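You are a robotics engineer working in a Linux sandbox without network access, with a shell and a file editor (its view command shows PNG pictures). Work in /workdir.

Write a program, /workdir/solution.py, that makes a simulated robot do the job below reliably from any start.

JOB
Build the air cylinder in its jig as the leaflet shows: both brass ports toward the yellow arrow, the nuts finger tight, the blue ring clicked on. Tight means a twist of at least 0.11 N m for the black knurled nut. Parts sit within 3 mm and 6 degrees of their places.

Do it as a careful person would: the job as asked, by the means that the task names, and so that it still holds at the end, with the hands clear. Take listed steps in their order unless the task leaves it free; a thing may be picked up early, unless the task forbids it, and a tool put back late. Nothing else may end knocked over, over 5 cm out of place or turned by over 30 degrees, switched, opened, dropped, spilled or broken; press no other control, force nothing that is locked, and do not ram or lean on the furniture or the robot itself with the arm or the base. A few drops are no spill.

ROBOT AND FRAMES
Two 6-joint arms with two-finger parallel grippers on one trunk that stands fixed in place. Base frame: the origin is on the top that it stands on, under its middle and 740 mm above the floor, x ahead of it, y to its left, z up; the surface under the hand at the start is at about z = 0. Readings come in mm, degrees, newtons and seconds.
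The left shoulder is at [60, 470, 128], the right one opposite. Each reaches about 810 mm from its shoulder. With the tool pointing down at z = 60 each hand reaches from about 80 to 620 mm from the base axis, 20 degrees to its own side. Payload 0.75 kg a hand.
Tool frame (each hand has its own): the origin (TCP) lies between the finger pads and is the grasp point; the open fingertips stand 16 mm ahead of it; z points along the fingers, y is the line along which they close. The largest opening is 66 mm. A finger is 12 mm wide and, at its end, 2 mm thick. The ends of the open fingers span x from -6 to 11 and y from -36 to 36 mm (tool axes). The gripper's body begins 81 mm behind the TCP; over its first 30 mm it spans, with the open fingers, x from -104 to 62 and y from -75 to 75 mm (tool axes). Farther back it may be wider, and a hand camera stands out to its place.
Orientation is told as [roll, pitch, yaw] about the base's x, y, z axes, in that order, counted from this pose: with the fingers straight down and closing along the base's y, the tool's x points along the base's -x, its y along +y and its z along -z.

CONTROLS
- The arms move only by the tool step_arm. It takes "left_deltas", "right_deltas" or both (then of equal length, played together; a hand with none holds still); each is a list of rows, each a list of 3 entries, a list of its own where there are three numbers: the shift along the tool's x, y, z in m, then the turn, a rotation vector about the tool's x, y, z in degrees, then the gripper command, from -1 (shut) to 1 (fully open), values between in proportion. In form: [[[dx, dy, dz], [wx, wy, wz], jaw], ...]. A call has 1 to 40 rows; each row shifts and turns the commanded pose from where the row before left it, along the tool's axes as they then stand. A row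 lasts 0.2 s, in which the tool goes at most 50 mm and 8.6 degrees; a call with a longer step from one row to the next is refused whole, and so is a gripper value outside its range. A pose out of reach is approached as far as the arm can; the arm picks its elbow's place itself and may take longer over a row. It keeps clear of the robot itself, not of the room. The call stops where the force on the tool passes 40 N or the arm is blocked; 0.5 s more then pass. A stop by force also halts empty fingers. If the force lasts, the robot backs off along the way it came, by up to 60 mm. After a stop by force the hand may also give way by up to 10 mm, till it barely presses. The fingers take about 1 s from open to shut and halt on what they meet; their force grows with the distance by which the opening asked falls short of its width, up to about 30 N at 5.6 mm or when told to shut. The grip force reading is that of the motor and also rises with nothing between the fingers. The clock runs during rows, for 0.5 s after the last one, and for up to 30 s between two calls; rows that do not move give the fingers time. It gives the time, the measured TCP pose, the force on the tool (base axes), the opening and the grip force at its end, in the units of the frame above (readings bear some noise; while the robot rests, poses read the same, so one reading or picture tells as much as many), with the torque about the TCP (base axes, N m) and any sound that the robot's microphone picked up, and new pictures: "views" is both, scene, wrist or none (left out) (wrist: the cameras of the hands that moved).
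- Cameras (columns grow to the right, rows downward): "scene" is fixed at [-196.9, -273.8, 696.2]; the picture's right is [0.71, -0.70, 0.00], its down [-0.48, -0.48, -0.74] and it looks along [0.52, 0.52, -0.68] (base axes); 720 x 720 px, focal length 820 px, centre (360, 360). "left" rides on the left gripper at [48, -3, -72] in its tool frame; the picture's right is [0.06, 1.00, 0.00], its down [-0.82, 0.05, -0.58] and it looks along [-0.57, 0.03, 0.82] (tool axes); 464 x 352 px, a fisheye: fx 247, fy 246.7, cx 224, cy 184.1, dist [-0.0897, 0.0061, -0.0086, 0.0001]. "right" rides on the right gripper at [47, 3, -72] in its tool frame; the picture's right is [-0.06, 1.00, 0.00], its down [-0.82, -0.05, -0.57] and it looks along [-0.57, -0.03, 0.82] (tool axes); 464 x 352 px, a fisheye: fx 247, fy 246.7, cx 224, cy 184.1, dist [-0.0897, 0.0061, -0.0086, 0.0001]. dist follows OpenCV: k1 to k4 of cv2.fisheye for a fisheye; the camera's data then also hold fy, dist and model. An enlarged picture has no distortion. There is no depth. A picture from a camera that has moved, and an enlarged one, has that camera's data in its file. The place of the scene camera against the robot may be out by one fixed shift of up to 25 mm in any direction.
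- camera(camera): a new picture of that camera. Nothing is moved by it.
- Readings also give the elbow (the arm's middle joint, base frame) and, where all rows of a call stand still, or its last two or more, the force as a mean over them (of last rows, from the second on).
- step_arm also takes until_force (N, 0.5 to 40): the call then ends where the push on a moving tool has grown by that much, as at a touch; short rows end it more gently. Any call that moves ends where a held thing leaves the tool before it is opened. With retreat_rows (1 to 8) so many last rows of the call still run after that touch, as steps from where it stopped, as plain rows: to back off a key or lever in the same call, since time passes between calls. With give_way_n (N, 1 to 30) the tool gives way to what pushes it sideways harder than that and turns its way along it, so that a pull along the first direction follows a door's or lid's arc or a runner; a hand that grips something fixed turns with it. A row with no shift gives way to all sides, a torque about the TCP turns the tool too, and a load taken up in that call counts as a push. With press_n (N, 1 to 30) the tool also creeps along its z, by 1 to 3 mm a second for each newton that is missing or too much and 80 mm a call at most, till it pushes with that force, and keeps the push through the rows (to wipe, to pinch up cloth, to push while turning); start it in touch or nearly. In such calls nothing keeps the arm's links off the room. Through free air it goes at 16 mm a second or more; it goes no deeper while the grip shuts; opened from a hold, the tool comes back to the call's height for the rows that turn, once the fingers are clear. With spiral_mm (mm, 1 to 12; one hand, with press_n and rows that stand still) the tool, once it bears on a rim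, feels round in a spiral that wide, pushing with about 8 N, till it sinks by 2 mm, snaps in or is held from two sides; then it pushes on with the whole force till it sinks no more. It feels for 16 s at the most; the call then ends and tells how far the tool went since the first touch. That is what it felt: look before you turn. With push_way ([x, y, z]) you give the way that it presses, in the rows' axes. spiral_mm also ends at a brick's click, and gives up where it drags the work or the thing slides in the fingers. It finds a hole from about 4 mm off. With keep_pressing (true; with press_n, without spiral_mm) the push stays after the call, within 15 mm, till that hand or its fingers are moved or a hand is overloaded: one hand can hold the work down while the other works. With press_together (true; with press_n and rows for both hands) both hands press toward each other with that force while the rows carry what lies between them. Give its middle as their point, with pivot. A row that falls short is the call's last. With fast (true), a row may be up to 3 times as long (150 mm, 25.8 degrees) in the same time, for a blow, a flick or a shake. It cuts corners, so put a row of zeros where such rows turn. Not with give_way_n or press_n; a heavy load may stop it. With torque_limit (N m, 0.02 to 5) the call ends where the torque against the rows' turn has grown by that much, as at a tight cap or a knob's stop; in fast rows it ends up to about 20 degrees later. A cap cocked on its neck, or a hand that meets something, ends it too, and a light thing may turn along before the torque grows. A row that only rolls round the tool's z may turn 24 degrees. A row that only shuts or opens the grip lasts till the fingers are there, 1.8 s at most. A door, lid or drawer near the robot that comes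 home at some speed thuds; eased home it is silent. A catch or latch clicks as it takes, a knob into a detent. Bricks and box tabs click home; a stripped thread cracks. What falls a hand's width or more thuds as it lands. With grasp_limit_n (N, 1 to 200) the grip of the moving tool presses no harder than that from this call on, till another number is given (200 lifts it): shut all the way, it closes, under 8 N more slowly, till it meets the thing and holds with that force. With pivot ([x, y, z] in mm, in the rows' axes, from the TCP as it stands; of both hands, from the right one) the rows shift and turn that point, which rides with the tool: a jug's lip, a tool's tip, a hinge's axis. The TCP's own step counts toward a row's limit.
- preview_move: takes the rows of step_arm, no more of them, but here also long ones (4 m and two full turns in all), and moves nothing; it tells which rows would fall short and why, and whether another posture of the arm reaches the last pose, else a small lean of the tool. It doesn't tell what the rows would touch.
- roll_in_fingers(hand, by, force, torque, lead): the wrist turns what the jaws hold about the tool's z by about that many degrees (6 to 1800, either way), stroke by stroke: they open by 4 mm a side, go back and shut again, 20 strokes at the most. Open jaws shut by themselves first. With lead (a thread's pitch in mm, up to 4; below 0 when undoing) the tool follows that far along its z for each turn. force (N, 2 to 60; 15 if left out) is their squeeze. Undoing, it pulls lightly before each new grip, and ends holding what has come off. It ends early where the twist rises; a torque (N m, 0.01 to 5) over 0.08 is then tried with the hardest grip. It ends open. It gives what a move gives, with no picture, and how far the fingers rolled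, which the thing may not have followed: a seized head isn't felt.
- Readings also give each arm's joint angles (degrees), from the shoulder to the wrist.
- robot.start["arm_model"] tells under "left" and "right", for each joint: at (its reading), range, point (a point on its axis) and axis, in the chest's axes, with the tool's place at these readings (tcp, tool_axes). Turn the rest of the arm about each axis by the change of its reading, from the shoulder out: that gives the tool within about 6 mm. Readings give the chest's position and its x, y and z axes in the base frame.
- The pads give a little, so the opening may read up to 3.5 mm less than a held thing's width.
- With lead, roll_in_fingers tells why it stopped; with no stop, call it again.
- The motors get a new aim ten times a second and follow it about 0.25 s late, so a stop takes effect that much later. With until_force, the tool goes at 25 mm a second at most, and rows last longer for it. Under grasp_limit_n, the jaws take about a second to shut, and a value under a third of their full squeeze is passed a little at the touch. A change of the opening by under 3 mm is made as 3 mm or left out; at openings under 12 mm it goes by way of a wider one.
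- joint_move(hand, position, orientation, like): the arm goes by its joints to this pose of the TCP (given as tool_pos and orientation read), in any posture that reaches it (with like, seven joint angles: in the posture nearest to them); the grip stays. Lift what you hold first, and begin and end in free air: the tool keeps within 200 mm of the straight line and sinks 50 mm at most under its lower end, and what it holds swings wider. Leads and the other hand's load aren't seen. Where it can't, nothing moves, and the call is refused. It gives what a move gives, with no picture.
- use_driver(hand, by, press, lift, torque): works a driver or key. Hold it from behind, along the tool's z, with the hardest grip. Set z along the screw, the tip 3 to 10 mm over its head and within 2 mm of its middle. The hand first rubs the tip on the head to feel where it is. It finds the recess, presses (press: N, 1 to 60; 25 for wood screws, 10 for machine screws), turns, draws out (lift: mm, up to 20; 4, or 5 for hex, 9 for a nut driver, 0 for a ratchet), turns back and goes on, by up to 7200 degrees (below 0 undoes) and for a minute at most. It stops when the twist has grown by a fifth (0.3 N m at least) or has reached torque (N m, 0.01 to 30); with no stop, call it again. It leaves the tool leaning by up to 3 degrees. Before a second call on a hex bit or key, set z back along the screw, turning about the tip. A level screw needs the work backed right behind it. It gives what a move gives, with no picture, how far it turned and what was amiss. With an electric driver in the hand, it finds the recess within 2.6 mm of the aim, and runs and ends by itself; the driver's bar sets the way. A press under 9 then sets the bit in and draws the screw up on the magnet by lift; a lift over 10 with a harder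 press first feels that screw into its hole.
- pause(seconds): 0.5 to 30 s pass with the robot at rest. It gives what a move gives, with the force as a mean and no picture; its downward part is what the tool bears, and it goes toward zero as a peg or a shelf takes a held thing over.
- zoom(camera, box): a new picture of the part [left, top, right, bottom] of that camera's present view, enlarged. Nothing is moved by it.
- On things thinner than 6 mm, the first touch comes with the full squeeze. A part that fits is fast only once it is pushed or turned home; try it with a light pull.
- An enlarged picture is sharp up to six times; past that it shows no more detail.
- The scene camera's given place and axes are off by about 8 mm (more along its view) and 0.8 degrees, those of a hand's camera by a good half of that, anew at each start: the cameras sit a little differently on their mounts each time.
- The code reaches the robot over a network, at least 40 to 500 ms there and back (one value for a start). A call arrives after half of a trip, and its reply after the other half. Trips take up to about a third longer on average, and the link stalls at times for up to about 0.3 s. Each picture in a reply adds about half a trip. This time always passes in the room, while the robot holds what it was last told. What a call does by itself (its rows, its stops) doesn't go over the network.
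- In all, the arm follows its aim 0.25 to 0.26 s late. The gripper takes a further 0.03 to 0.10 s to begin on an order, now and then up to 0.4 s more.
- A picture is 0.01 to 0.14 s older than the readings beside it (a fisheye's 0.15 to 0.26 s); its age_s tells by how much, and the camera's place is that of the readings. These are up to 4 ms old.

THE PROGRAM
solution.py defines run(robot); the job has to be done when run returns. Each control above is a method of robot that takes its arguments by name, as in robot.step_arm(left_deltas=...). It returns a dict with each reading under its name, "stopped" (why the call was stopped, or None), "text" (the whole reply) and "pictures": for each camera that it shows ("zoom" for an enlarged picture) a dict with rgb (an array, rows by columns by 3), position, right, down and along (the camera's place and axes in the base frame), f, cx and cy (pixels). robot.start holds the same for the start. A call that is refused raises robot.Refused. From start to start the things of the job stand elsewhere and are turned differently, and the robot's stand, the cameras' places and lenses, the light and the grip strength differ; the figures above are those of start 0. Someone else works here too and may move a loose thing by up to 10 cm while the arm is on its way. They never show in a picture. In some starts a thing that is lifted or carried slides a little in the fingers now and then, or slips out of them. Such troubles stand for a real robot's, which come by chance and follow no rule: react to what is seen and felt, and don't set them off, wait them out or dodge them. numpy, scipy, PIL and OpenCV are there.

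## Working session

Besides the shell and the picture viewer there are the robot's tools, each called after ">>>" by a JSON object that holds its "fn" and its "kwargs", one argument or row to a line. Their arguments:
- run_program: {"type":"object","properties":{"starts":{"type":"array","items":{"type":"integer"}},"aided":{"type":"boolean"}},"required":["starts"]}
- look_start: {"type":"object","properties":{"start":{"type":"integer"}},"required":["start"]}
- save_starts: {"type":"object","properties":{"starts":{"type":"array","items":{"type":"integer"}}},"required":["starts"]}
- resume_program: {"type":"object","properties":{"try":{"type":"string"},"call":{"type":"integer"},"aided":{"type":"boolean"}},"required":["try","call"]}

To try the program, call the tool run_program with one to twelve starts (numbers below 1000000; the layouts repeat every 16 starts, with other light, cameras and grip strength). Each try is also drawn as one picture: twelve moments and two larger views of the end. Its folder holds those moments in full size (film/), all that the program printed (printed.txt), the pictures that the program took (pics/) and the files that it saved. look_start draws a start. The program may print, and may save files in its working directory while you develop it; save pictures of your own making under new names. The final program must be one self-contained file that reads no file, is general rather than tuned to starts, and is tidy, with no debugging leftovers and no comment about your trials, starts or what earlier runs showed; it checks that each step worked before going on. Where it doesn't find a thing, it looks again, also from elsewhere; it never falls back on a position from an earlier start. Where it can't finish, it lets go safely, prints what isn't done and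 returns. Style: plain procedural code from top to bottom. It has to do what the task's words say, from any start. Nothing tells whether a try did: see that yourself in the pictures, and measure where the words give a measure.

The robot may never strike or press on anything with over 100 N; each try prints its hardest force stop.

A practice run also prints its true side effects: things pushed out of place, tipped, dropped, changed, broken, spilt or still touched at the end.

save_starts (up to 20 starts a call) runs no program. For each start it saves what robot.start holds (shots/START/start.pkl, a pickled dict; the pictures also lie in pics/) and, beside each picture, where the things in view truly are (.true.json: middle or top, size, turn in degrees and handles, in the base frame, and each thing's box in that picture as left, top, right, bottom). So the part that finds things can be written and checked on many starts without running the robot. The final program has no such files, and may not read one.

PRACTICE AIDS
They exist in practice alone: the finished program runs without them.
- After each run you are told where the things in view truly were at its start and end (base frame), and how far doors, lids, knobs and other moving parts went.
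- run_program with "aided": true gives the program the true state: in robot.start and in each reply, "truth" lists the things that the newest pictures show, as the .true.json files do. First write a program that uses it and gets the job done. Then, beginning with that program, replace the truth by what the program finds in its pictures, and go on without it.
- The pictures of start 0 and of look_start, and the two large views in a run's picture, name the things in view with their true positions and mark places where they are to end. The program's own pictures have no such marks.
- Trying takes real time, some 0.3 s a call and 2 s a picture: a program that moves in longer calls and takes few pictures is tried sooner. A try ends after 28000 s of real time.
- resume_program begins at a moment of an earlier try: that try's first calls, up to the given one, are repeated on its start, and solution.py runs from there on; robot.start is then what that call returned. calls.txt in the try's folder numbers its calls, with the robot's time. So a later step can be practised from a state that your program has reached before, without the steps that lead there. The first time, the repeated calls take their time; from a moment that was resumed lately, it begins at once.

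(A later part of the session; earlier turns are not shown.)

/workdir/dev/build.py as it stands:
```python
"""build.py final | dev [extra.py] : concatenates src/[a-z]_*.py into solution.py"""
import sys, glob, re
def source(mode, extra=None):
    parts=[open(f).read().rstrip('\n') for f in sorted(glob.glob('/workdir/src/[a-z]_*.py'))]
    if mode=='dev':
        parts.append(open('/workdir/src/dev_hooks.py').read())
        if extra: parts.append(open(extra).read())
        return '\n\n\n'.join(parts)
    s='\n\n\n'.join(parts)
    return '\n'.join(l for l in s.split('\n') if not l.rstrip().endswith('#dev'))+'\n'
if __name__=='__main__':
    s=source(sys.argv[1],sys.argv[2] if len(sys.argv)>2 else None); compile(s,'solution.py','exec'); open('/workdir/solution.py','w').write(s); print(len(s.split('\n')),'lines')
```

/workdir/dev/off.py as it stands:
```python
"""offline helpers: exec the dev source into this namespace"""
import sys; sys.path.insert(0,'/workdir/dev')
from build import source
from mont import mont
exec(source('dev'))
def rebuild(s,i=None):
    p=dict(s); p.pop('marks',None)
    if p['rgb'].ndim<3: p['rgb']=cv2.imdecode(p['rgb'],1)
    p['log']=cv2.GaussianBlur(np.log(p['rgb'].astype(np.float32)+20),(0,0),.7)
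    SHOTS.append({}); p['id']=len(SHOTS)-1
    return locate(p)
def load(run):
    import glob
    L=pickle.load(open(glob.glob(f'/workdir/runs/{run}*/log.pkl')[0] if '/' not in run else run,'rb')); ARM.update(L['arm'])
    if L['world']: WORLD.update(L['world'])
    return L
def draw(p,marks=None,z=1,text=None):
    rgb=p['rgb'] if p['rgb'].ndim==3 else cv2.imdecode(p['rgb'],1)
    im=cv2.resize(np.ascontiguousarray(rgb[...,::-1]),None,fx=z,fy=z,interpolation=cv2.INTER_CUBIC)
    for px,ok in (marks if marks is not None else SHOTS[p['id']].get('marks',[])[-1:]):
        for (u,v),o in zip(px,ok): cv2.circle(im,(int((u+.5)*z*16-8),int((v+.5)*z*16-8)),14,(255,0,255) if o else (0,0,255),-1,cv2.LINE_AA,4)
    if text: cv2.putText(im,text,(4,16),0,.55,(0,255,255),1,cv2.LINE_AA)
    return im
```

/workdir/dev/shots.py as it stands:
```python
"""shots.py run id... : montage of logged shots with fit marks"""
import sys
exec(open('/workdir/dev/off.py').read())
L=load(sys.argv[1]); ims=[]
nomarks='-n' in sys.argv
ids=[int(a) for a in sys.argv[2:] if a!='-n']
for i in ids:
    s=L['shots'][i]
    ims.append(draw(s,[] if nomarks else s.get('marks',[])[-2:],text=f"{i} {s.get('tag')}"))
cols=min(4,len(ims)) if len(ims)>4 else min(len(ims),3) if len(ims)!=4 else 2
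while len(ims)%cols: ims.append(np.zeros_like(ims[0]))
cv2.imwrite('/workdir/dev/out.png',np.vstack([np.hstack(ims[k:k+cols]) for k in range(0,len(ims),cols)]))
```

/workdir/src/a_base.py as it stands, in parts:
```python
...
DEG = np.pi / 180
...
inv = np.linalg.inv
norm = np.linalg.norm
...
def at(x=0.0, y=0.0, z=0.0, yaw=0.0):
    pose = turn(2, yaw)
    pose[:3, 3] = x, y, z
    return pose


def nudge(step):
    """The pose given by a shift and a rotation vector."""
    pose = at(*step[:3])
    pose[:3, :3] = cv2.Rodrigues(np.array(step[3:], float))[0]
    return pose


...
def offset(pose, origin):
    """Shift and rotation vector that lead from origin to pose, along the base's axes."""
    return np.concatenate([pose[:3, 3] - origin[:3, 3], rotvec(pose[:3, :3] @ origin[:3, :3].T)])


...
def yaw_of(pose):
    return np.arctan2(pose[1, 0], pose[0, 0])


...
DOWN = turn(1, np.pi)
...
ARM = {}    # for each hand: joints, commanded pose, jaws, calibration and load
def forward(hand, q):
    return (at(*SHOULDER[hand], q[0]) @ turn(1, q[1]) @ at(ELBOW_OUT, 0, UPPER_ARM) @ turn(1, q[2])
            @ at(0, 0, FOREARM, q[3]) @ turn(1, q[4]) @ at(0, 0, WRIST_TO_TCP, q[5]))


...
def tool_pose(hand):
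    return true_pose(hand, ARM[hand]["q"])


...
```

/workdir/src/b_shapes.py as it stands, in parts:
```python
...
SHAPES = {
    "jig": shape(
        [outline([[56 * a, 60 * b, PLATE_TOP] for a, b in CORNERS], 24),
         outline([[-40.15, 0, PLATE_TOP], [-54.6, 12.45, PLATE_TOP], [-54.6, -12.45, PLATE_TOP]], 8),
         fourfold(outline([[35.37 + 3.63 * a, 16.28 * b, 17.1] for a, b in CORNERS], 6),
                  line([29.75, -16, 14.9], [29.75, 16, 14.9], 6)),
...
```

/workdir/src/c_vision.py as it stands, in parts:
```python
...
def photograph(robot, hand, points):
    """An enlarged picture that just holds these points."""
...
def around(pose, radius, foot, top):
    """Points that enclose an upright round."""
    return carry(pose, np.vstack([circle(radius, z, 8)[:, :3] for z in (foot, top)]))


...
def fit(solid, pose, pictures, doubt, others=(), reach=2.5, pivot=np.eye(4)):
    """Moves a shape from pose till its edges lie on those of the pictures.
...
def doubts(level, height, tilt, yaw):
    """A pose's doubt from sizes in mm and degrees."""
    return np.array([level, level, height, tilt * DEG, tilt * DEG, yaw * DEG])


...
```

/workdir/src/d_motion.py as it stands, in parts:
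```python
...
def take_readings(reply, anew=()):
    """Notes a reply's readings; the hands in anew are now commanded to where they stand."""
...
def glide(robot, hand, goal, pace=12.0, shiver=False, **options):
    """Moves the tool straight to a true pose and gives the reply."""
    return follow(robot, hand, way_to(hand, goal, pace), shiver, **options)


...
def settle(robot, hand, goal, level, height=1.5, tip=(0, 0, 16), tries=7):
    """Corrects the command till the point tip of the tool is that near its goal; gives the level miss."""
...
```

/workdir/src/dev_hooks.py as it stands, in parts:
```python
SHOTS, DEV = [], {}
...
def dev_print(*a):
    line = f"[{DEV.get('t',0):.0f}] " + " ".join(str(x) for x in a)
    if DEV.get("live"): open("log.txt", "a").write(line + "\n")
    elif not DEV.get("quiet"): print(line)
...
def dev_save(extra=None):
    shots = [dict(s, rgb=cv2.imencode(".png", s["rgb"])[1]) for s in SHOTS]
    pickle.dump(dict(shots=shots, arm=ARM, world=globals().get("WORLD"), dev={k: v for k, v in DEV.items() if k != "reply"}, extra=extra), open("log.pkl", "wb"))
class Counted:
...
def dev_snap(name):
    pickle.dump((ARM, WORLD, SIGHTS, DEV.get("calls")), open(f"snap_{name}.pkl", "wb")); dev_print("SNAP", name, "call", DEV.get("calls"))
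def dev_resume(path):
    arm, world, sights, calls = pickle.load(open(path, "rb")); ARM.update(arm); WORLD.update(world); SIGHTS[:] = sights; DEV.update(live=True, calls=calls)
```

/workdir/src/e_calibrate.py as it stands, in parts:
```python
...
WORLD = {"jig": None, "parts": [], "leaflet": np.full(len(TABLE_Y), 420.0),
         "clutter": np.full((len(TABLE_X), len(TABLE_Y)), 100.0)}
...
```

```bash
cd /workdir && cut -c1-420 runs/014_start2/log.txt | grep -v peek; grep peek runs/014_start2/log.txt | head -1 | cut -c1-700; python3 dev/shots.py 014_start2 0 1 2 3 4 5 6 7
```

```text
[0] plan left [285.67456812 102.88442523 121.3       ] -90.42833980805949
[0]    travel left [448.  80.  46.] top 186.0 room 21.8
[460]    sight nut 0 0.88 [-1.3  2.   1.5] [ 0.  0. -0.]
[466]    settle left 3 [-0.3  -0.51  2.57] 0.2
[470]    sight nut 1 0.96 [ 0.4 -0.3  0.9] [ 0. -0.  0.]
[476]    settle left 3 [ 0.18 -0.74  0.62] 0.13
[478] picked nut gap 14.4 in hand [0.7 0.  0.6]
[479]    travel left [286. 102. 162.] top 218.0 room 21.8
[486]    in hand nut 2 0.72 [0.68 0.2  1.51] [ 0.2  2.5 -0. ] gap 14.4
[486]    work 2 0.77 [0.69 0.99 2.41] [ 0.3  0.1 -0.4]
[486]   line up nut 129.0 [-2.12  0.95 -3.2 ] [2.6 0.1 0.2]
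[491]    settle left 2 [-0.03  0.41  1.73] 0.22
[491]    in hand nut 3 0.72 [-0.1   0.09  0.21] [ 0.2  0.1 -0. ] gap 14.4
[491]    work 3 0.76 [ 0.14 -0.32  0.3 ] [ 0.1 -0.  -0. ]
[491]   line up nut 124.0 [-0.07  0.6   6.2 ] [-0.1  0.2 -0.2]
[507]    settle left 7 [-0.32  1.26 -0.04] 0.19
[507]    in hand nut 4 0.69 [ 0.01 -0.02  0.07] [ 0.1  0.3 -0. ] gap 14.4
[507]    work 4 0.75 [-0.12  0.35 -0.01] [ 0.1  0.  -0.1]
[507]   line up nut 124.0 [-0.25  0.95 -0.1 ] [0.4 0.1 0.1]
[518]    settle left 5 [ 0.26 -0.04 -0.94] 0.25
[522]   lower nut 116.0 got 116.06 aside [-0.25 -0.29] F [-1.7  1.8 -3.2] gap 14.4
[522] SNAP nut call 232
[529] roll 90 F [0.6, -1.3, 1.3] T [0.04, 0.03, 0.02] gap 25.2 q6 122.1 [285.8 103.1 148.5] fingers rolled: 90.0 | strokes: 2
[572] roll 180 F [-1.8, -2.8, 0.5] T [-0.16, 0.03, 0.11] gap 44.0 q6 -27.6 [284.  102.2 147. ] fingers rolled: 31.0 | strokes: 2 | stopped: the grip shut on nothing
[575] roll 360 F [-1.2, -3.8, 0.0] T [-0.16, 0.1, 0.12] gap 43.7 q6 -27.6 [285.2 101.4 146.9] fingers rolled: 0.0 | strokes: 0 | stopped: the jaws are shut, and hold nothing
[522]    peek 5 [{'name': 'black knurled nut', 'centre': [315.0, 479.0, 8.0], 'size': [16.0, 16.0, 16.0], 'yaw': 116.0, 'tilt': 0, 'foot_top_z': [0.0, 16.0]}, {'name': 'black knurled nut', 'centre': [240.0, -26.0, 8.0], 'size': [16.0, 16.0, 16.0], 'yaw': -25.0, 'tilt': 0, 'foot_top_z': [0.0, 16.0]}, {'name': 'black knurled nut', 'centre': [452.0, 390.0, 8.0], 'size': [16.0, 16.0, 16.0], 'yaw': -122.0, 'tilt': 0, 'foot_top_z': [0.0, 16.0]}, {'name': 'black knurled nut', 'centre': [275.0, 107.0, 136.0], 'size': [16.0, 16.0, 16.0], 'yaw': 70.0, 'tilt': 0, 'foot_top_z': [128.0, 144.0]}, {'name': 'brass knurled nut', 'centre': [238.0, -235.0, 14.0], 'size': [16.0, 16.0, 16.0], 'yaw': 90.0, 'tilt'
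```

View /workdir/dev/out.png

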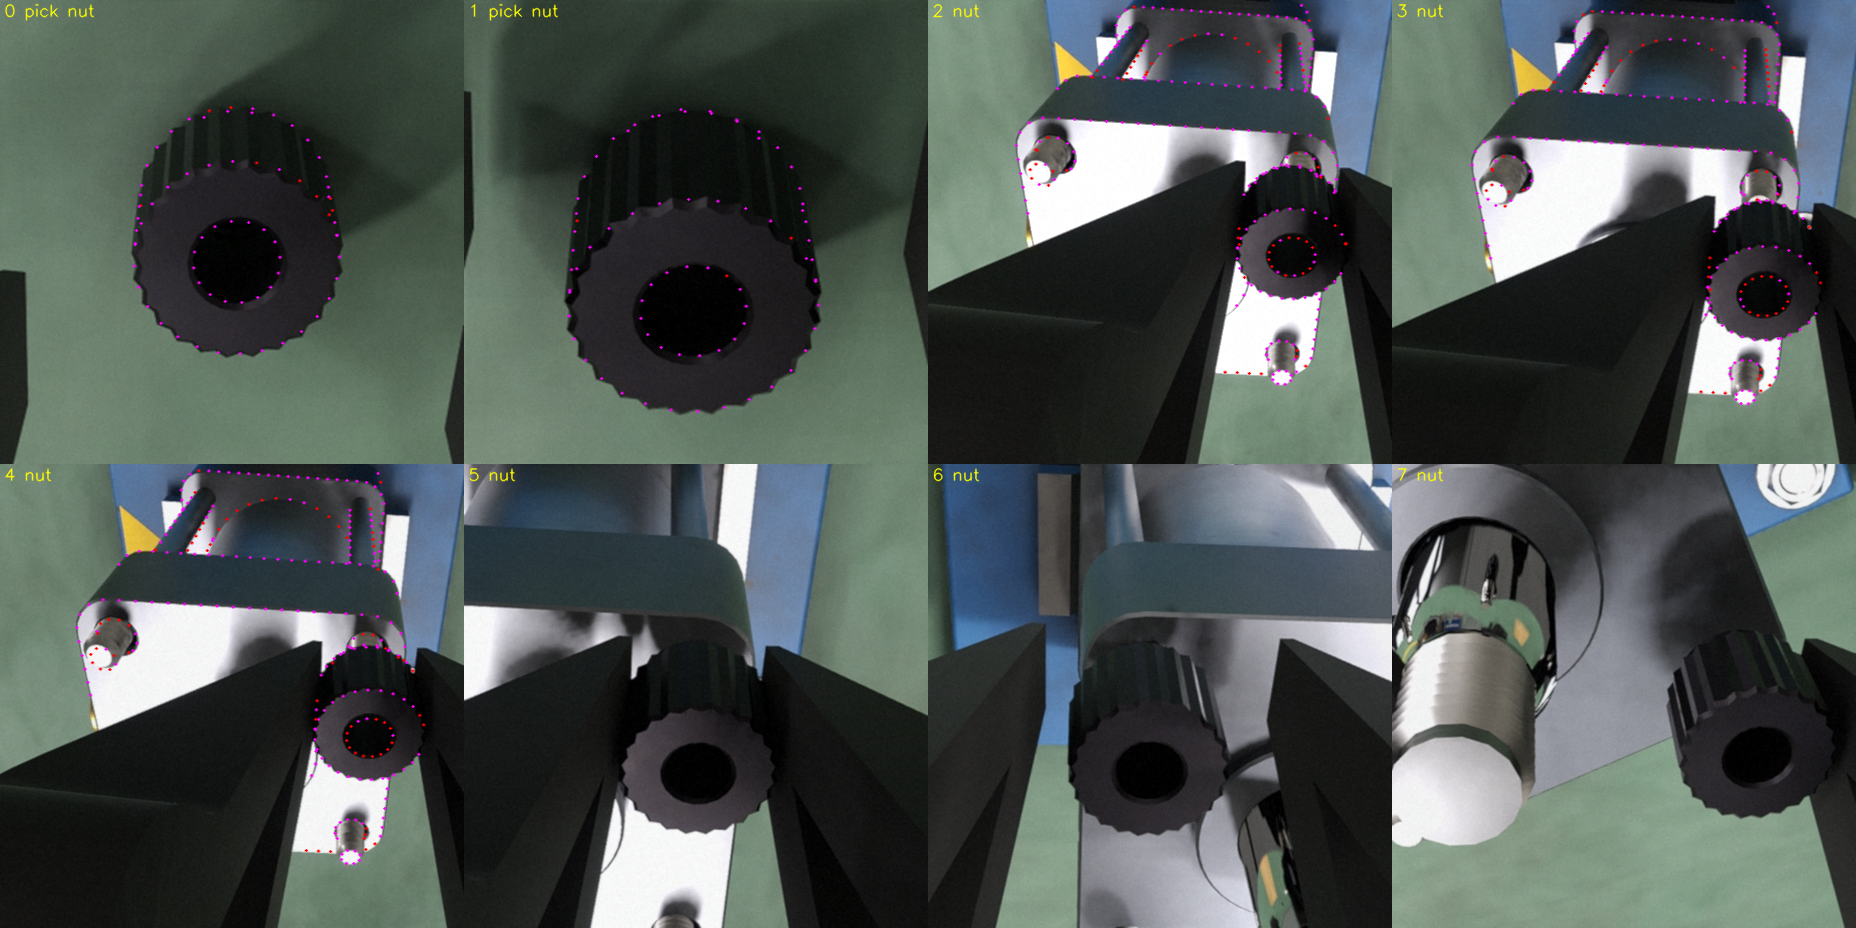

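```bash
cd /workdir && cat > dev/x_util.py <<'EOF'
def truth_near(name, xy, r=60):
    return [(t["centre"], t["yaw"], t["tilt"]) for t in DEV.get("truth", []) if t["name"] == name and norm(np.array(t["centre"][:2]) - xy) < r]
def show(reply, hand, label):
    extra = [l for l in reply["text"].split("\n") if not l.startswith(("left_", "right_", "chest", "time"))]
    dev_print(label, "F", reply[hand + "_contact_force"], "T", reply[hand + "_torque"], "gap", reply[hand + "_finger_gap"], "q6", round(ARM[hand]["q"][5] / DEG, 1), tool_pose(hand)[:3, 3].round(1), " | ".join(extra))
def peek(robot, hand, pose):
    p = photograph(robot, hand, around(pose, 22, -10, 24)); xy = WORLD["jig"][:2, 3]
    dev_print("   peek", p["id"], truth_near("black knurled nut", xy), truth_near("tie-rod end cap", xy), truth_near("blue wiper ring", xy))
EOF
cat > dev/x_nut2.py <<'EOF'
exec(open("/workdir/dev/x_util.py").read())
def run(robot):
    robot = Counted(robot); dev_resume("/workdir/runs/014_start2/snap_nut.pkl")
    hand, goal, work, seat = WORLD["x"]; DEV["tag"] = "roll"
    try:
        for k in range(30):
            r = robot.roll_in_fingers(hand=hand, by=90, lead=1.5, torque=.2); take_readings(r)
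            show(r, hand, f"roll {k}")
            if k % 2 == 0 or "stopped" in r["text"]: peek(robot, hand, goal)
            if "stopped" in r["text"]: break
            jaw = 2 * 25 / 66 - 1
            r = robot.step_arm(**{hand + "_deltas": [[[0, 0, 0], [0, 0, -22.5], jaw]] * 4}); take_readings(r)
            show(r, hand, "  back")
    except Trouble as e: print("Trouble", e)
    finally:
        dev_save()
EOF
python3 dev/build.py dev dev/x_nut2.py
```

```text
1443 lines
```

>>> {"fn": "resume_program", "kwargs": {
  "try": "014_start2",
  "call": 232,
  "aided": true
}}

```text
start 2: the program ran to its end; ended at 776 s after 62 calls; force stops 0; side effects: tie nut is still touched; picture: runs/015_start2/film.png
truly, at the start (base frame, mm): tie-rod end cap middle [394.0, 220.0, 60.0], turned -134.0 degrees; cylinder barrel middle [173.0, 113.0, 32.0], turned -168.0 degrees; piston middle [392.0, 404.0, 62.0], turned -84.0 degrees; front cap middle [354.0, 53.0, 16.0], turned 61.0 degrees; black knurled nut middle [315.0, 479.0, 8.0], turned 116.0 degrees; black knurled nut middle [240.0, -26.0, 8.0], turned -25.0 degrees; black knurled nut middle [452.0, 390.0, 8.0], turned -122.0 degrees; black knurled nut middle [436.0, 85.0, 8.0], turned 119.0 degrees; blue wiper ring middle [360.0, -72.0, 5.0], turned 165.0 degrees; leaflet middle [587.0, -475.0, 133.0], turned -90.0 degrees; bushed flex ring middle [368.0, -345.0, 7.0], turned -65.0 degrees; studded hub middle [257.0, -333.0, 25.0], turned -76.0 degrees; drilled hub middle [239.0, -612.0, 14.0], turned -110.0 degrees; brass knurled nut middle [318.0, -235.0, 14.0], turned 90.0 degrees; brass knurled nut middle [278.0, -235.0, 14.0], turned 90.0 degrees; nut block middle [253.0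, 330.0, 5.0], turned -90.0 degrees
truly, at the end (base frame, mm): tie-rod end cap middle [251.0, 85.0, 70.0], turned -90.0 degrees; cylinder barrel middle [253.0, 85.0, 66.0], turned 162.0 degrees; piston middle [253.0, 85.0, 101.0], turned -120.0 degrees; front cap middle [252.0, 85.0, 109.0], turned -90.0 degrees; black knurled nut middle [315.0, 479.0, 8.0], turned 116.0 degrees; black knurled nut middle [240.0, -26.0, 8.0], turned -25.0 degrees; black knurled nut middle [275.0, 107.0, 130.0], turned 51.0 degrees; blue wiper ring middle [360.0, -72.0, 5.0], turned 165.0 degrees; studded hub middle [257.0, -333.0, 25.0], turned -76.0 degrees; nut block middle [253.0, 330.0, 5.0], turned -90.0 degrees; bushed flex ring middle [368.0, -345.0, 7.0], turned -65.0 degrees; brass knurled nut middle [238.0, -235.0, 14.0], turned 90.0 degrees; brass knurled nut middle [278.0, -235.0, 14.0], turned 90.0 degrees; brass knurled nut middle [318.0, -235.0, 14.0], turned 90.0 degrees; nut block middle [278.0, -235.0, 5.0], turned -90.0 degrees; drilled hub middle [239.0, -612.0, 14.0], turned -110.0 degrees
```

```bash
cd /workdir && cut -c1-200 runs/015_start2/log.txt
```

```text
[528] roll 0 F [0.3, -3.0, 0.9] T [0.06, 0.02, 0.06] gap 25.2 q6 122.0 [286.  102.2 150. ] fingers rolled: 90.0 | strokes: 2
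[528]    peek 0 [([276.0, 107.0, 136.0], -21.0, 0)] [([252.0, 85.0, 70.0], -90.0, 0)] []
[530]   back F [0.6, -1.2, 1.6] T [-0.01, 0.02, -0.03] gap 25.2 q6 32.9 [285.6 102.8 150. ] left joints allow a turn about the tool's z of: [140.0, -200.0]
[538] roll 1 F [-0.1, 0.5, -0.4] T [-0.03, -0.02, -0.02] gap 25.2 q6 122.1 [285.4 103.7 149.6] fingers rolled: 90.0 | strokes: 2
[539]   back F [0.6, 0.5, -0.5] T [-0.06, -0.05, -0.03] gap 25.2 q6 33.0 [285.3 104.2 149.6] left joints allow a turn about the tool's z of: [140.0, -200.0]
[547] roll 2 F [2.0, -1.7, 0.5] T [-0.09, 0.01, 0.01] gap 25.2 q6 122.3 [286.5 103.2 149.3] fingers rolled: 90.0 | strokes: 2
[547]    peek 1 [([276.0, 107.0, 135.0], 161.0, 0)] [([252.0, 85.0, 70.0], -90.0, 0)] []
[548]   back F [0.8, -0.3, 0.8] T [-0.05, 0.03, -0.02] gap 25.2 q6 33.1 [285.9 103.9 149.2] left joints allow a turn about the tool's z of: [140.0, -200.0]
[556] roll 3 F [-1.0, 0.6, 0.2] T [0.01, 0.05, 0.06] gap 25.2 q6 122.3 [285.7 104.8 149. ] fingers rolled: 90.0 | strokes: 2
[557]   back F [-0.8, 0.0, 0.8] T [0.04, -0.01, -0.05] gap 25.2 q6 33.2 [286.2 104.4 149.2] left joints allow a turn about the tool's z of: [140.0, -200.0]
[565] roll 4 F [-0.6, 0.2, -0.3] T [-0.03, 0.04, 0.08] gap 25.2 q6 122.2 [286.6 104.6 149.1] fingers rolled: 90.0 | strokes: 2
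[565]    peek 2 [([276.0, 107.0, 135.0], -17.0, 0)] [([252.0, 85.0, 70.0], -90.0, 0)] []
[566]   back F [-0.3, 1.4, -0.8] T [-0.01, -0.03, -0.06] gap 25.2 q6 33.4 [286.6 105.1 149.1] left joints allow a turn about the tool's z of: [140.0, -200.0]
[574] roll 5 F [-1.5, 1.6, -0.9] T [-0.05, 0.02, 0.03] gap 25.2 q6 122.2 [286.  104.7 149.1] fingers rolled: 90.0 | strokes: 2
[576]   back F [-0.2, 0.0, -0.2] T [0.03, -0.06, -0.03] gap 25.2 q6 33.3 [286.4 104.2 149.2] left joints allow a turn about the tool's z of: [140.0, -200.0]
[583] roll 6 F [-0.9, -0.4, 0.9] T [-0.02, 0.01, 0.04] gap 25.2 q6 122.3 [286.7 104.2 148.9] fingers rolled: 90.0 | strokes: 2
[583]    peek 3 [([276.0, 107.0, 134.0], 164.0, 0)] [([252.0, 85.0, 70.0], -90.0, 0)] []
[585]   back F [-0.3, 1.4, 0.0] T [-0.03, -0.01, -0.02] gap 25.2 q6 33.3 [286.6 104.7 149. ] left joints allow a turn about the tool's z of: [140.0, -200.0]
[592] roll 7 F [-2.0, 3.0, -0.8] T [-0.09, 0.01, 0.01] gap 25.2 q6 122.4 [286.6 104.5 148.7] fingers rolled: 90.0 | strokes: 2
[594]   back F [-0.9, 2.7, 0.3] T [0.03, 0.0, -0.02] gap 25.2 q6 33.4 [287.2 104.1 148.7] left joints allow a turn about the tool's z of: [140.0, -200.0]
[601] roll 8 F [-0.5, -0.8, 0.6] T [0.03, 0.03, 0.03] gap 25.2 q6 122.3 [287.7 103.6 148.3] fingers rolled: 90.0 | strokes: 2
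[601]    peek 4 [([276.0, 107.0, 134.0], -16.0, 0)] [([252.0, 85.0, 70.0], -90.0, 0)] []
[603]   back F [-0.4, 0.7, 0.0] T [-0.05, 0.01, 0.01] gap 25.2 q6 33.0 [287.6 103.7 148.3] left joints allow a turn about the tool's z of: [140.0, -200.0]
[611] roll 9 F [0.1, -0.9, 1.6] T [0.0, 0.06, 0.02] gap 25.2 q6 122.4 [287.2 104.  147.5] fingers rolled: 90.0 | strokes: 2
[612]   back F [-0.1, -0.9, -0.6] T [0.0, 0.02, -0.01] gap 25.2 q6 33.2 [287.2 104.  147.6] left joints allow a turn about the tool's z of: [140.0, -200.0]
[620] roll 10 F [-1.3, 2.0, -0.9] T [-0.06, 0.05, 0.04] gap 25.2 q6 122.6 [286.8 104.5 147.5] fingers rolled: 90.0 | strokes: 2
[620]    peek 5 [([276.0, 107.0, 133.0], 164.0, 0)] [([252.0, 85.0, 70.0], -90.0, 0)] []
[622]   back F [-0.1, 1.2, -0.1] T [-0.01, 0.06, -0.02] gap 25.2 q6 32.9 [287.8 104.5 147.5] left joints allow a turn about the tool's z of: [140.0, -200.0]
[629] roll 11 F [-2.4, 2.3, -0.5] T [-0.04, 0.01, 0.09] gap 25.2 q6 122.5 [286.2 104.  147.2] fingers rolled: 90.0 | strokes: 2
[630]   back F [0.5, -0.5, 0.9] T [0.01, 0.02, -0.01] gap 25.2 q6 33.3 [287.5 103.6 147.3] left joints allow a turn about the tool's z of: [140.0, -200.0]
[638] roll 12 F [-1.1, 0.3, 0.0] T [0.02, 0.07, 0.05] gap 25.2 q6 122.4 [286.8 104.2 146.8] fingers rolled: 90.0 | strokes: 2
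[638]    peek 6 [([276.0, 107.0, 133.0], -15.0, 0)] [([252.0, 85.0, 70.0], -90.0, 0)] []
[640]   back F [1.5, -2.5, 1.3] T [0.02, 0.03, -0.06] gap 25.2 q6 33.3 [287.5 103.4 146.2] left joints allow a turn about the tool's z of: [140.0, -200.0]
[647] roll 13 F [-0.4, -0.2, 1.0] T [0.01, -0.03, 0.05] gap 25.2 q6 122.3 [286.9 104.4 145.8] fingers rolled: 90.0 | strokes: 2
[648]   back F [-0.3, 0.0, -0.1] T [-0.02, 0.02, -0.04] gap 25.2 q6 33.3 [287.4 104.7 145.8] left joints allow a turn about the tool's z of: [140.0, -200.0]
[656] roll 14 F [-1.0, 1.1, -0.3] T [-0.05, 0.04, -0.02] gap 25.2 q6 122.2 [286.4 104.4 145.7] fingers rolled: 90.0 | strokes: 2
[656]    peek 7 [([276.0, 107.0, 132.0], 165.0, 0)] [([252.0, 85.0, 70.0], -91.0, 0)] []
[658]   back F [1.0, -2.7, 0.1] T [0.0, 0.06, -0.01] gap 25.2 q6 33.3 [287.2 103.9 145.7] left joints allow a turn about the tool's z of: [140.0, -200.0]
[665] roll 15 F [-1.0, 2.1, -0.6] T [-0.05, 0.03, 0.04] gap 25.2 q6 122.3 [286.  104.9 145.5] fingers rolled: 90.0 | strokes: 2
[667]   back F [-0.1, 0.6, 0.7] T [-0.06, 0.01, -0.01] gap 25.2 q6 33.4 [286.6 105.  145.6] left joints allow a turn about the tool's z of: [140.0, -200.0]
[675] roll 16 F [-0.9, 1.6, -0.6] T [-0.04, -0.01, 0.04] gap 25.2 q6 122.4 [286.  104.6 145.6] fingers rolled: 90.0 | strokes: 2
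[675]    peek 8 [([276.0, 107.0, 132.0], -15.0, 0)] [([252.0, 85.0, 70.0], -90.0, 0)] []
[676]   back F [1.7, -0.4, 0.4] T [-0.01, 0.04, -0.04] gap 25.2 q6 33.2 [287.2 104.3 145.6] left joints allow a turn about the tool's z of: [140.0, -200.0]
[684] roll 17 F [-2.2, 2.8, -1.2] T [-0.05, 0.04, 0.05] gap 25.2 q6 122.4 [285.8 104.3 145.5] fingers rolled: 90.0 | strokes: 2
[685]   back F [1.0, -1.5, -0.7] T [-0.03, 0.01, -0.02] gap 25.2 q6 33.1 [287.1 103.5 145.3] left joints allow a turn about the tool's z of: [140.0, -200.0]
[693] roll 18 F [0.8, -1.4, 0.7] T [0.03, 0.05, 0.05] gap 25.2 q6 122.1 [287.1 103.7 145. ] fingers rolled: 90.0 | strokes: 2
[693]    peek 9 [([276.0, 107.0, 131.0], 165.0, 0)] [([252.0, 85.0, 70.0], -91.0, 0)] []
[694]   back F [-0.5, 1.0, 0.1] T [-0.01, 0.01, 0.0] gap 25.2 q6 33.2 [287.  104.6 145. ] left joints allow a turn about the tool's z of: [140.0, -200.0]
[702] roll 19 F [-2.0, 3.4, -1.6] T [-0.04, 0.02, -0.06] gap 25.2 q6 122.4 [286.9 105.1 145.1] fingers rolled: 90.0 | strokes: 2
[703]   back F [-0.7, 1.4, -0.3] T [0.03, 0.03, -0.03] gap 25.2 q6 33.4 [287.6 104.4 145.2] left joints allow a turn about the tool's z of: [140.0, -200.0]
[711] roll 20 F [-1.1, 1.7, -0.5] T [-0.08, 0.01, 0.01] gap 25.2 q6 122.5 [286.8 104.4 145.2] fingers rolled: 90.0 | strokes: 2
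[711]    peek 10 [([276.0, 107.0, 131.0], -15.0, 0)] [([252.0, 85.0, 70.0], -90.0, 0)] []
[712]   back F [-1.8, 1.9, -0.1] T [-0.01, -0.01, -0.05] gap 25.2 q6 33.3 [287.2 104.4 145.2] left joints allow a turn about the tool's z of: [140.0, -200.0]
[720] roll 21 F [-0.1, 0.5, 0.2] T [0.0, 0.03, 0.08] gap 25.2 q6 122.2 [287.8 103.6 145.3] fingers rolled: 90.0 | strokes: 2
[721]   back F [-0.8, 0.5, -0.5] T [0.02, 0.04, -0.02] gap 25.2 q6 33.2 [287.6 103.6 145.2] left joints allow a turn about the tool's z of: [140.0, -200.0]
[729] roll 22 F [0.5, -2.2, 1.0] T [0.01, 0.01, 0.04] gap 25.2 q6 122.2 [287.7 102.1 144.6] fingers rolled: 90.0 | strokes: 2
[729]    peek 11 [([276.0, 106.0, 130.0], 165.0, 0)] [([252.0, 85.0, 70.0], -91.0, 0)] []
[730]   back F [0.6, -1.1, 0.8] T [0.03, 0.04, -0.04] gap 25.2 q6 33.1 [288.  103.1 144.2] left joints allow a turn about the tool's z of: [140.0, -200.0]
[738] roll 23 F [0.7, -1.2, 0.5] T [-0.05, -0.01, 0.08] gap 25.2 q6 122.4 [287.4 103.2 143.2] fingers rolled: 90.0 | strokes: 2
[739]   back F [0.0, -0.5, 0.5] T [0.01, 0.04, -0.03] gap 25.2 q6 33.2 [287.1 104.3 142.3] left joints allow a turn about the tool's z of: [140.0, -200.0]
[776] roll 24 F [0.6, 0.3, 1.4] T [0.04, -0.02, 0.0] gap 0.0 q6 111.6 [299.4 103.5 145.7] fingers rolled: 61.0 | strokes: 2 | stopped: the grip shut on nothing
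[776]    peek 12 [([275.0, 107.0, 130.0], 51.0, 0)] [([251.0, 85.0, 70.0], -90.0, 0)] []
```

```bash
cd /workdir
cat > dev/x_nut3.py <<'EOF'
exec(open("/workdir/dev/x_util.py").read())
def rows_call(robot, hand, rows, **o):
    r = robot.step_arm(**{hand + "_deltas": rows}, **o); take_readings(r)
    for s, w, j in rows: ARM[hand]["command"] = ARM[hand]["command"] @ nudge([*np.multiply(s, 1000), *np.multiply(w, DEG)])
    ARM[hand]["jaw"] = rows[-1][2]
    return r
def lag(hand):
    return round(offset(inv(forward(hand, ARM[hand]["q"])) @ ARM[hand]["command"], np.eye(4))[5] / DEG, 2)
def run(robot):
    robot = Counted(robot); dev_resume("/workdir/runs/014_start2/snap_nut.pkl")
    hand, goal, work, seat = WORLD["x"]; DEV["tag"] = "roll"
    J = lambda g: 2 * g / 66 - 1
    Z = [0, 0, 0]
    try:
        for k in range(27):
            rows = [] if k == 0 else [[Z, Z, J(23)]] + [[Z, [0, 0, -22.5], J(23)]] * 4 + [[[0, 0, .00025], Z, J(23)], [Z, Z, J(13)]]
            rows += [[Z, [0, 0, 22.5], J(13 if k else 0)]] * 4
            r = rows_call(robot, hand, rows)
            show(r, hand, f"stroke {k} lag {lag(hand)} grip {r[hand + '_grasp_force']}")
            if k % 6 == 0 or k > 21: peek(robot, hand, goal)
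            if k == 22: dev_snap("k22")
        dev_snap("down")
    except Trouble as e: print("Trouble", e)
    finally:
        dev_save()
EOF
python3 dev/build.py dev dev/x_nut3.py
```

```text
1452 lines
```

>>> {"fn": "resume_program", "kwargs": {
  "try": "014_start2",
  "call": 232,
  "aided": true
}}

```text
start 2: the program ran to its end; ended at 623 s after 36 calls; force stops 0; side effects: tie nut is still touched; piston is still touched; picture: runs/016_start2/film.png
truly, at the start (base frame, mm): tie-rod end cap middle [394.0, 220.0, 60.0], turned -134.0 degrees; cylinder barrel middle [173.0, 113.0, 32.0], turned -168.0 degrees; piston middle [392.0, 404.0, 62.0], turned -84.0 degrees; front cap middle [354.0, 53.0, 16.0], turned 61.0 degrees; black knurled nut middle [315.0, 479.0, 8.0], turned 116.0 degrees; black knurled nut middle [240.0, -26.0, 8.0], turned -25.0 degrees; black knurled nut middle [452.0, 390.0, 8.0], turned -122.0 degrees; black knurled nut middle [436.0, 85.0, 8.0], turned 119.0 degrees; blue wiper ring middle [360.0, -72.0, 5.0], turned 165.0 degrees; leaflet middle [587.0, -475.0, 133.0], turned -90.0 degrees; bushed flex ring middle [368.0, -345.0, 7.0], turned -65.0 degrees; studded hub middle [257.0, -333.0, 25.0], turned -76.0 degrees; drilled hub middle [239.0, -612.0, 14.0], turned -110.0 degrees; brass knurled nut middle [318.0, -235.0, 14.0], turned 90.0 degrees; brass knurled nut middle [278.0, -235.0, 14.0], turned 90.0 degrees; nut block middle [253.0, 330.0, 5.0], turned -90.0 degrees
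truly, at the end (base frame, mm): tie-rod end cap middle [252.0, 85.0, 70.0], turned -92.0 degrees; cylinder barrel middle [253.0, 85.0, 66.0], turned 160.0 degrees; piston middle [253.0, 85.0, 101.0], turned -122.0 degrees; front cap middle [252.0, 85.0, 109.0], turned -92.0 degrees; black knurled nut middle [315.0, 479.0, 8.0], turned 116.0 degrees; black knurled nut middle [240.0, -26.0, 8.0], turned -25.0 degrees; black knurled nut middle [276.0, 106.0, 130.0], turned 36.0 degrees; blue wiper ring middle [360.0, -72.0, 5.0], turned 165.0 degrees; studded hub middle [257.0, -333.0, 25.0], turned -76.0 degrees; nut block middle [253.0, 330.0, 5.0], turned -90.0 degrees; bushed flex ring middle [368.0, -345.0, 7.0], turned -65.0 degrees; brass knurled nut middle [238.0, -235.0, 14.0], turned 90.0 degrees; brass knurled nut middle [278.0, -235.0, 14.0], turned 90.0 degrees; brass knurled nut middle [318.0, -235.0, 14.0], turned 90.0 degrees; nut block middle [278.0, -235.0, 5.0], turned -90.0 degrees; drilled hub middle [239.0, -612.0, 14.0], turned -110.0 degrees
```

```bash
cd /workdir && cut -c1-150 runs/016_start2/log.txt | sed 's/left joints.*//'
```

```text
[523] stroke 0 lag 0.4 grip 32.5 F [-1.7, 1.9, 4.4] T [0.3, 0.18, 0.07] gap 14.8 q6 121.6 [284.5 104.3 150.1] 
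[523]    peek 0 [([276.0, 107.0, 136.0], -21.0, 0)] [([252.0, 85.0, 70.0], -90.0, 0)] []
[527] stroke 1 lag 0.4 grip 15.6 F [-2.8, 4.6, 5.1] T [0.13, 0.05, 0.07] gap 15.2 q6 121.5 [284.9 103.2 149.7] 
[531] stroke 2 lag 0.59 grip 15.0 F [-2.1, 3.0, 3.3] T [0.05, 0.08, 0.08] gap 15.2 q6 121.3 [284.8 102.9 149.5] 
[535] stroke 3 lag 0.3 grip 15.0 F [-1.7, 2.1, 1.7] T [-0.01, 0.04, 0.09] gap 15.2 q6 121.6 [284.8 103.1 149.3] 
[538] stroke 4 lag 0.29 grip 15.5 F [-1.9, 2.3, 3.8] T [0.13, 0.08, 0.03] gap 15.2 q6 121.7 [284.5 103.2 149.2] 
[542] stroke 5 lag 0.43 grip 14.4 F [-1.6, 1.9, 2.7] T [0.1, 0.12, 0.06] gap 15.2 q6 121.5 [285.  103.3 149. ] 
[546] stroke 6 lag 0.53 grip 15.6 F [-2.0, 2.1, 1.6] T [0.1, 0.1, 0.09] gap 15.2 q6 121.4 [285.  103.5 148.6] 
[546]    peek 1 [([276.0, 106.0, 134.0], 160.0, 0)] [([252.0, 84.0, 70.0], -90.0, 0)] []
[550] stroke 7 lag 0.53 grip 15.7 F [-1.4, 2.8, 1.3] T [0.09, 0.08, 0.07] gap 15.2 q6 121.4 [284.7 103.6 148.4] 
[554] stroke 8 lag 0.61 grip 15.1 F [-1.5, 2.3, 3.6] T [0.09, 0.07, 0.06] gap 15.2 q6 121.3 [285.2 103.3 148.1] 
[558] stroke 9 lag 0.6 grip 15.7 F [-2.3, 3.8, 2.9] T [0.06, 0.03, 0.03] gap 15.2 q6 121.3 [284.4 103.3 147.9] 
[562] stroke 10 lag 0.59 grip 16.2 F [-2.9, 2.6, 2.0] T [0.08, 0.08, 0.05] gap 15.2 q6 121.3 [284.5 103.3 147.8] 
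[565] stroke 11 lag 0.5 grip 15.1 F [-3.2, 3.9, 2.8] T [0.09, 0.06, 0.07] gap 15.2 q6 121.4 [284.2 103.4 147.6] 
[569] stroke 12 lag 0.48 grip 16.0 F [-2.3, 2.8, 3.3] T [0.17, 0.1, 0.05] gap 15.2 q6 121.4 [284.7 103.3 147.4] 
[569]    peek 2 [([276.0, 106.0, 133.0], -17.0, 0)] [([252.0, 84.0, 70.0], -90.0, 0)] []
[573] stroke 13 lag 0.5 grip 15.7 F [-2.0, 2.8, 1.0] T [0.06, 0.06, 0.05] gap 15.2 q6 121.4 [284.9 103.6 147.2] 
[577] stroke 14 lag 0.5 grip 15.1 F [-2.2, 4.1, 1.0] T [0.11, 0.08, 0.06] gap 15.2 q6 121.4 [284.8 103.6 147. ] 
[580] stroke 15 lag 0.5 grip 15.2 F [-2.2, 2.7, 1.0] T [0.11, -0.03, 0.06] gap 15.2 q6 121.4 [285.  103.5 146.8] 
[584] stroke 16 lag 0.52 grip 15.3 F [-0.6, 1.5, 5.5] T [0.22, 0.11, 0.06] gap 15.2 q6 121.5 [285.4 103.9 146.5] 
[588] stroke 17 lag 0.5 grip 15.5 F [-2.3, 3.1, 1.6] T [0.12, 0.02, 0.04] gap 15.2 q6 121.4 [285.2 103.5 146.3] 
[592] stroke 18 lag 0.61 grip 15.3 F [-1.3, 1.0, 5.9] T [0.25, 0.11, 0.08] gap 15.2 q6 121.3 [285.1 103.5 146.1] 
[592]    peek 3 [([276.0, 106.0, 131.0], 164.0, 0)] [([252.0, 84.0, 70.0], -90.0, 0)] []
[596] stroke 19 lag 0.58 grip 15.7 F [-2.6, 3.0, 0.6] T [0.1, 0.07, 0.11] gap 15.2 q6 121.3 [284.6 103.5 145.9] 
[599] stroke 20 lag 0.39 grip 15.2 F [-3.0, 3.9, 0.7] T [0.06, 0.05, 0.05] gap 15.2 q6 121.5 [284.1 103.7 145.5] 
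[603] stroke 21 lag 0.3 grip 15.3 F [-2.7, 4.6, 1.6] T [0.12, 0.05, 0.06] gap 15.2 q6 121.6 [284.5 103.6 145.5] 
[607] stroke 22 lag 0.57 grip 14.9 F [-2.3, 3.5, 2.8] T [0.08, 0.12, 0.08] gap 15.2 q6 121.3 [284.4 103.5 145.1] 
[607]    peek 4 [([276.0, 106.0, 130.0], 164.0, 0)] [([252.0, 84.0, 70.0], -90.0, 0)] []
[607] SNAP k22 call 260
[610] stroke 23 lag 0.29 grip 15.7 F [-1.9, 2.7, 2.1] T [0.17, 0.01, 0.12] gap 15.2 q6 121.6 [284.5 103.3 145. ] 
[610]    peek 5 [([276.0, 106.0, 130.0], 75.0, 0)] [([252.0, 84.0, 70.0], -90.0, 0)] []
[614] stroke 24 lag 0.61 grip 16.8 F [-0.5, 0.9, 1.1] T [0.14, 0.08, 0.07] gap 15.5 q6 121.3 [284.6 103.4 144.7] 
[614]    peek 6 [([276.0, 106.0, 130.0], 47.0, 0)] [([252.0, 85.0, 70.0], -92.0, 0)] []
[618] stroke 25 lag 0.29 grip 17.4 F [-1.0, 1.4, 2.1] T [0.17, 0.1, 0.09] gap 15.5 q6 121.7 [285.1 103.6 144.1] 
[618]    peek 7 [([276.0, 106.0, 130.0], 43.0, 0)] [([252.0, 85.0, 70.0], -92.0, 0)] []
[623] stroke 26 lag 0.2 grip 18.1 F [-1.2, 0.5, 3.6] T [0.24, 0.09, 0.14] gap 15.2 q6 121.7 [284.6 103.6 143.4] 
[623]    peek 8 [([276.0, 106.0, 130.0], 36.0, 0)] [([252.0, 85.0, 70.0], -92.0, 0)] []
[623] SNAP down call 268
```

```bash
cd /workdir && ls runs/016_start2/film | head -20; python3 dev/shots.py 016_start2 0 4 8 -n; grep -o "piston middle[^;]*;" runs/013_start2/printed.txt runs/013_start2/*.txt | head -3
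```

```text
00_521s.png
01_521s.png
02_550s.png
03_550s.png
04_550s.png
05_580s.png
06_580s.png
07_614s.png
08_614s.png
09_614s.png
10_623s.png
11_623s.png
```

View /workdir/dev/out.png

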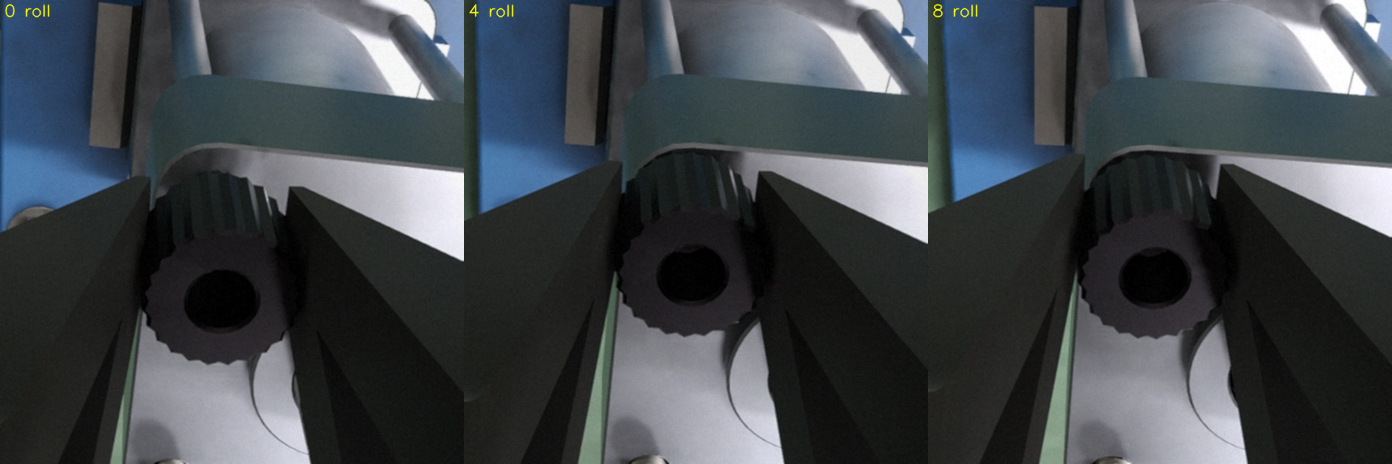

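View /workdir/runs/016_start2/film.png

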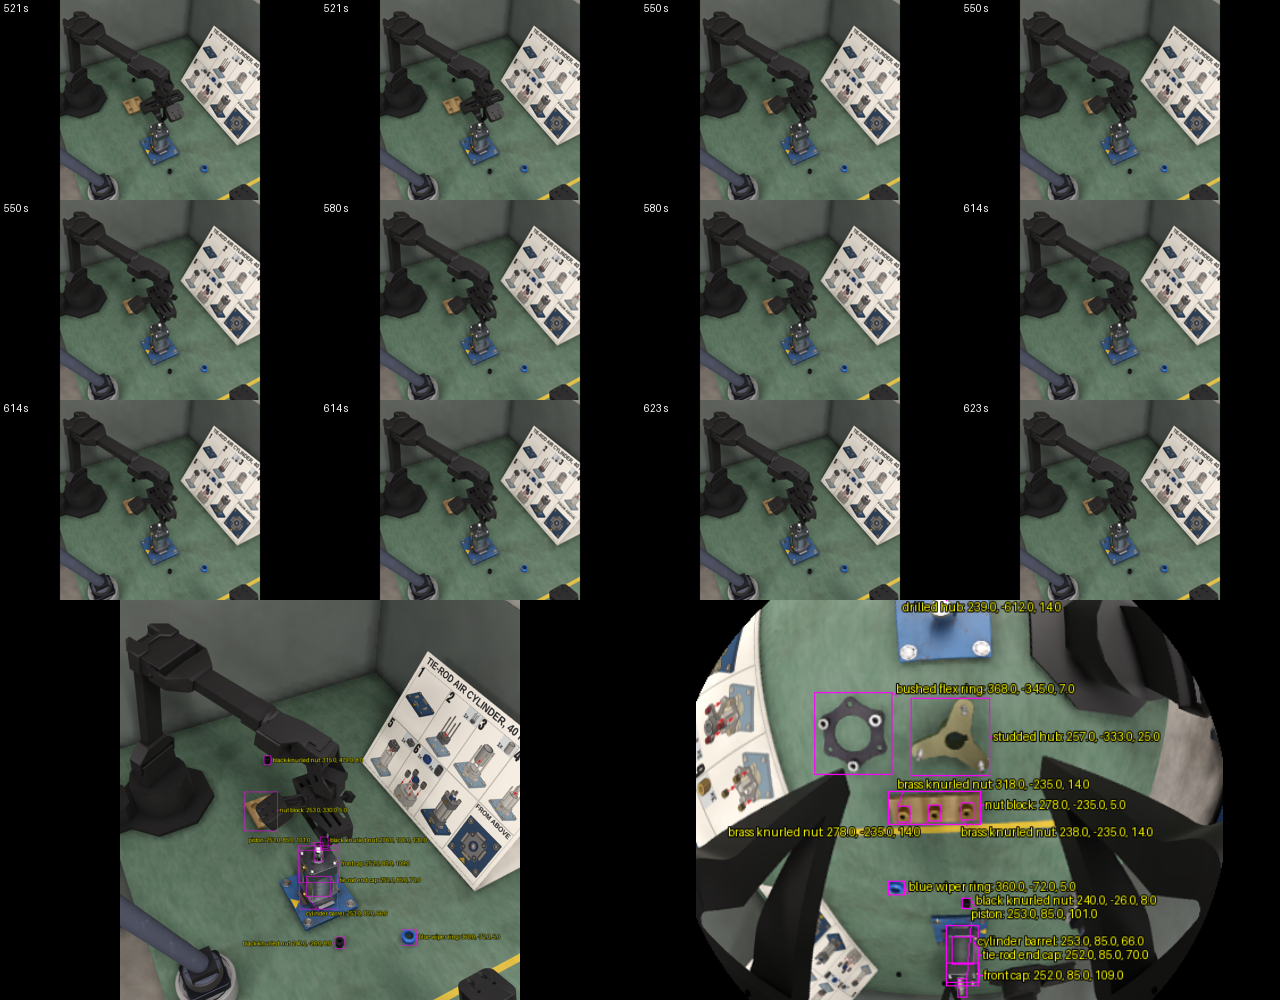

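```bash
cd /workdir && cat >> dev/x_util.py <<'EOF'
def rows_call(robot, hand, rows, **o):
    r = robot.step_arm(**{hand + "_deltas": rows}, **o); take_readings(r)
    for s, w, j in rows: ARM[hand]["command"] = ARM[hand]["command"] @ nudge([*np.multiply(s, 1000), *np.multiply(w, DEG)])
    ARM[hand]["jaw"] = rows[-1][2]
    return r
def lag(hand):
    return round(offset(inv(forward(hand, ARM[hand]["q"])) @ ARM[hand]["command"], np.eye(4))[5] / DEG, 2)
J = lambda g: 2 * g / 66 - 1
Z = [0, 0, 0]
EOF
cat > dev/x_nut4.py <<'EOF'
exec(open("/workdir/dev/x_util.py").read())
def run(robot):
    robot = Counted(robot); dev_resume("/workdir/runs/016_start2/snap_k22.pkl")
    hand, goal, work, seat = WORLD["x"]; DEV["tag"] = "tight"
    try:
        rows_call(robot, hand, [[Z, Z, J(23)]] + [[Z, [0, 0, -22.5], J(23)]] * 3 + [[Z, Z, J(13)]] + [[Z, [0, 0, 20], J(13)]] * 3 + [[Z, Z, J(23)]] + [[Z, [0, 0, -18], J(23)]] * 3)
        for rep in range(3):
            nut = work @ seat
            p = photograph(robot, hand, around(nut, 16, -4, 20))
            nut, share, _ = fit(SHAPES["nut"], nut, [p], doubts(3, 1, .3, 0), reach=3)
            dev_print("nut in tool", (inv(tool_pose(hand)) @ nut)[:3, 3].round(2), share, nut[:3, 3].round(1))
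            yaw = yaw_of(goal) - 25 * DEG
            tool = at(*nut[:3, 3], yaw) @ at(z=11) @ DOWN @ inv(at(3.8, 0, 9))
            glide(robot, hand, tool, 4, shiver=True); settle(robot, hand, tool, .7, 1)
            p = photograph(robot, hand, around(nut, 16, -4, 20))
            nut, share, _ = fit(SHAPES["nut"], nut, [p], doubts(3, 1, .3, 0), reach=3)
            dev_print("nut in tool", (inv(tool_pose(hand)) @ nut)[:3, 3].round(2), share)
            r = rows_call(robot, hand, [[Z, Z, -1]]); show(r, hand, f"shut lag {lag(hand)} grip {r[hand + '_grasp_force']}")
            for k in range(12):
                a = 4 * DEG; r = rows_call(robot, hand, [[[.0038 * (1 - np.cos(a)), -.0038 * np.sin(a), 0], [0, 0, 4], -1]])
                show(r, hand, f"step {k} lag {lag(hand)}")
                if k % 3 == 2: peek(robot, hand, goal)
            r = robot.pause(seconds=3); take_readings(r); show(r, hand, f"pause lag {lag(hand)}")
            rows_call(robot, hand, [[Z, Z, J(24)]])
    except Trouble as e: print("Trouble", e)
    finally:
        dev_save()
EOF
python3 dev/build.py dev dev/x_nut4.py
```

```text
1454 lines
```

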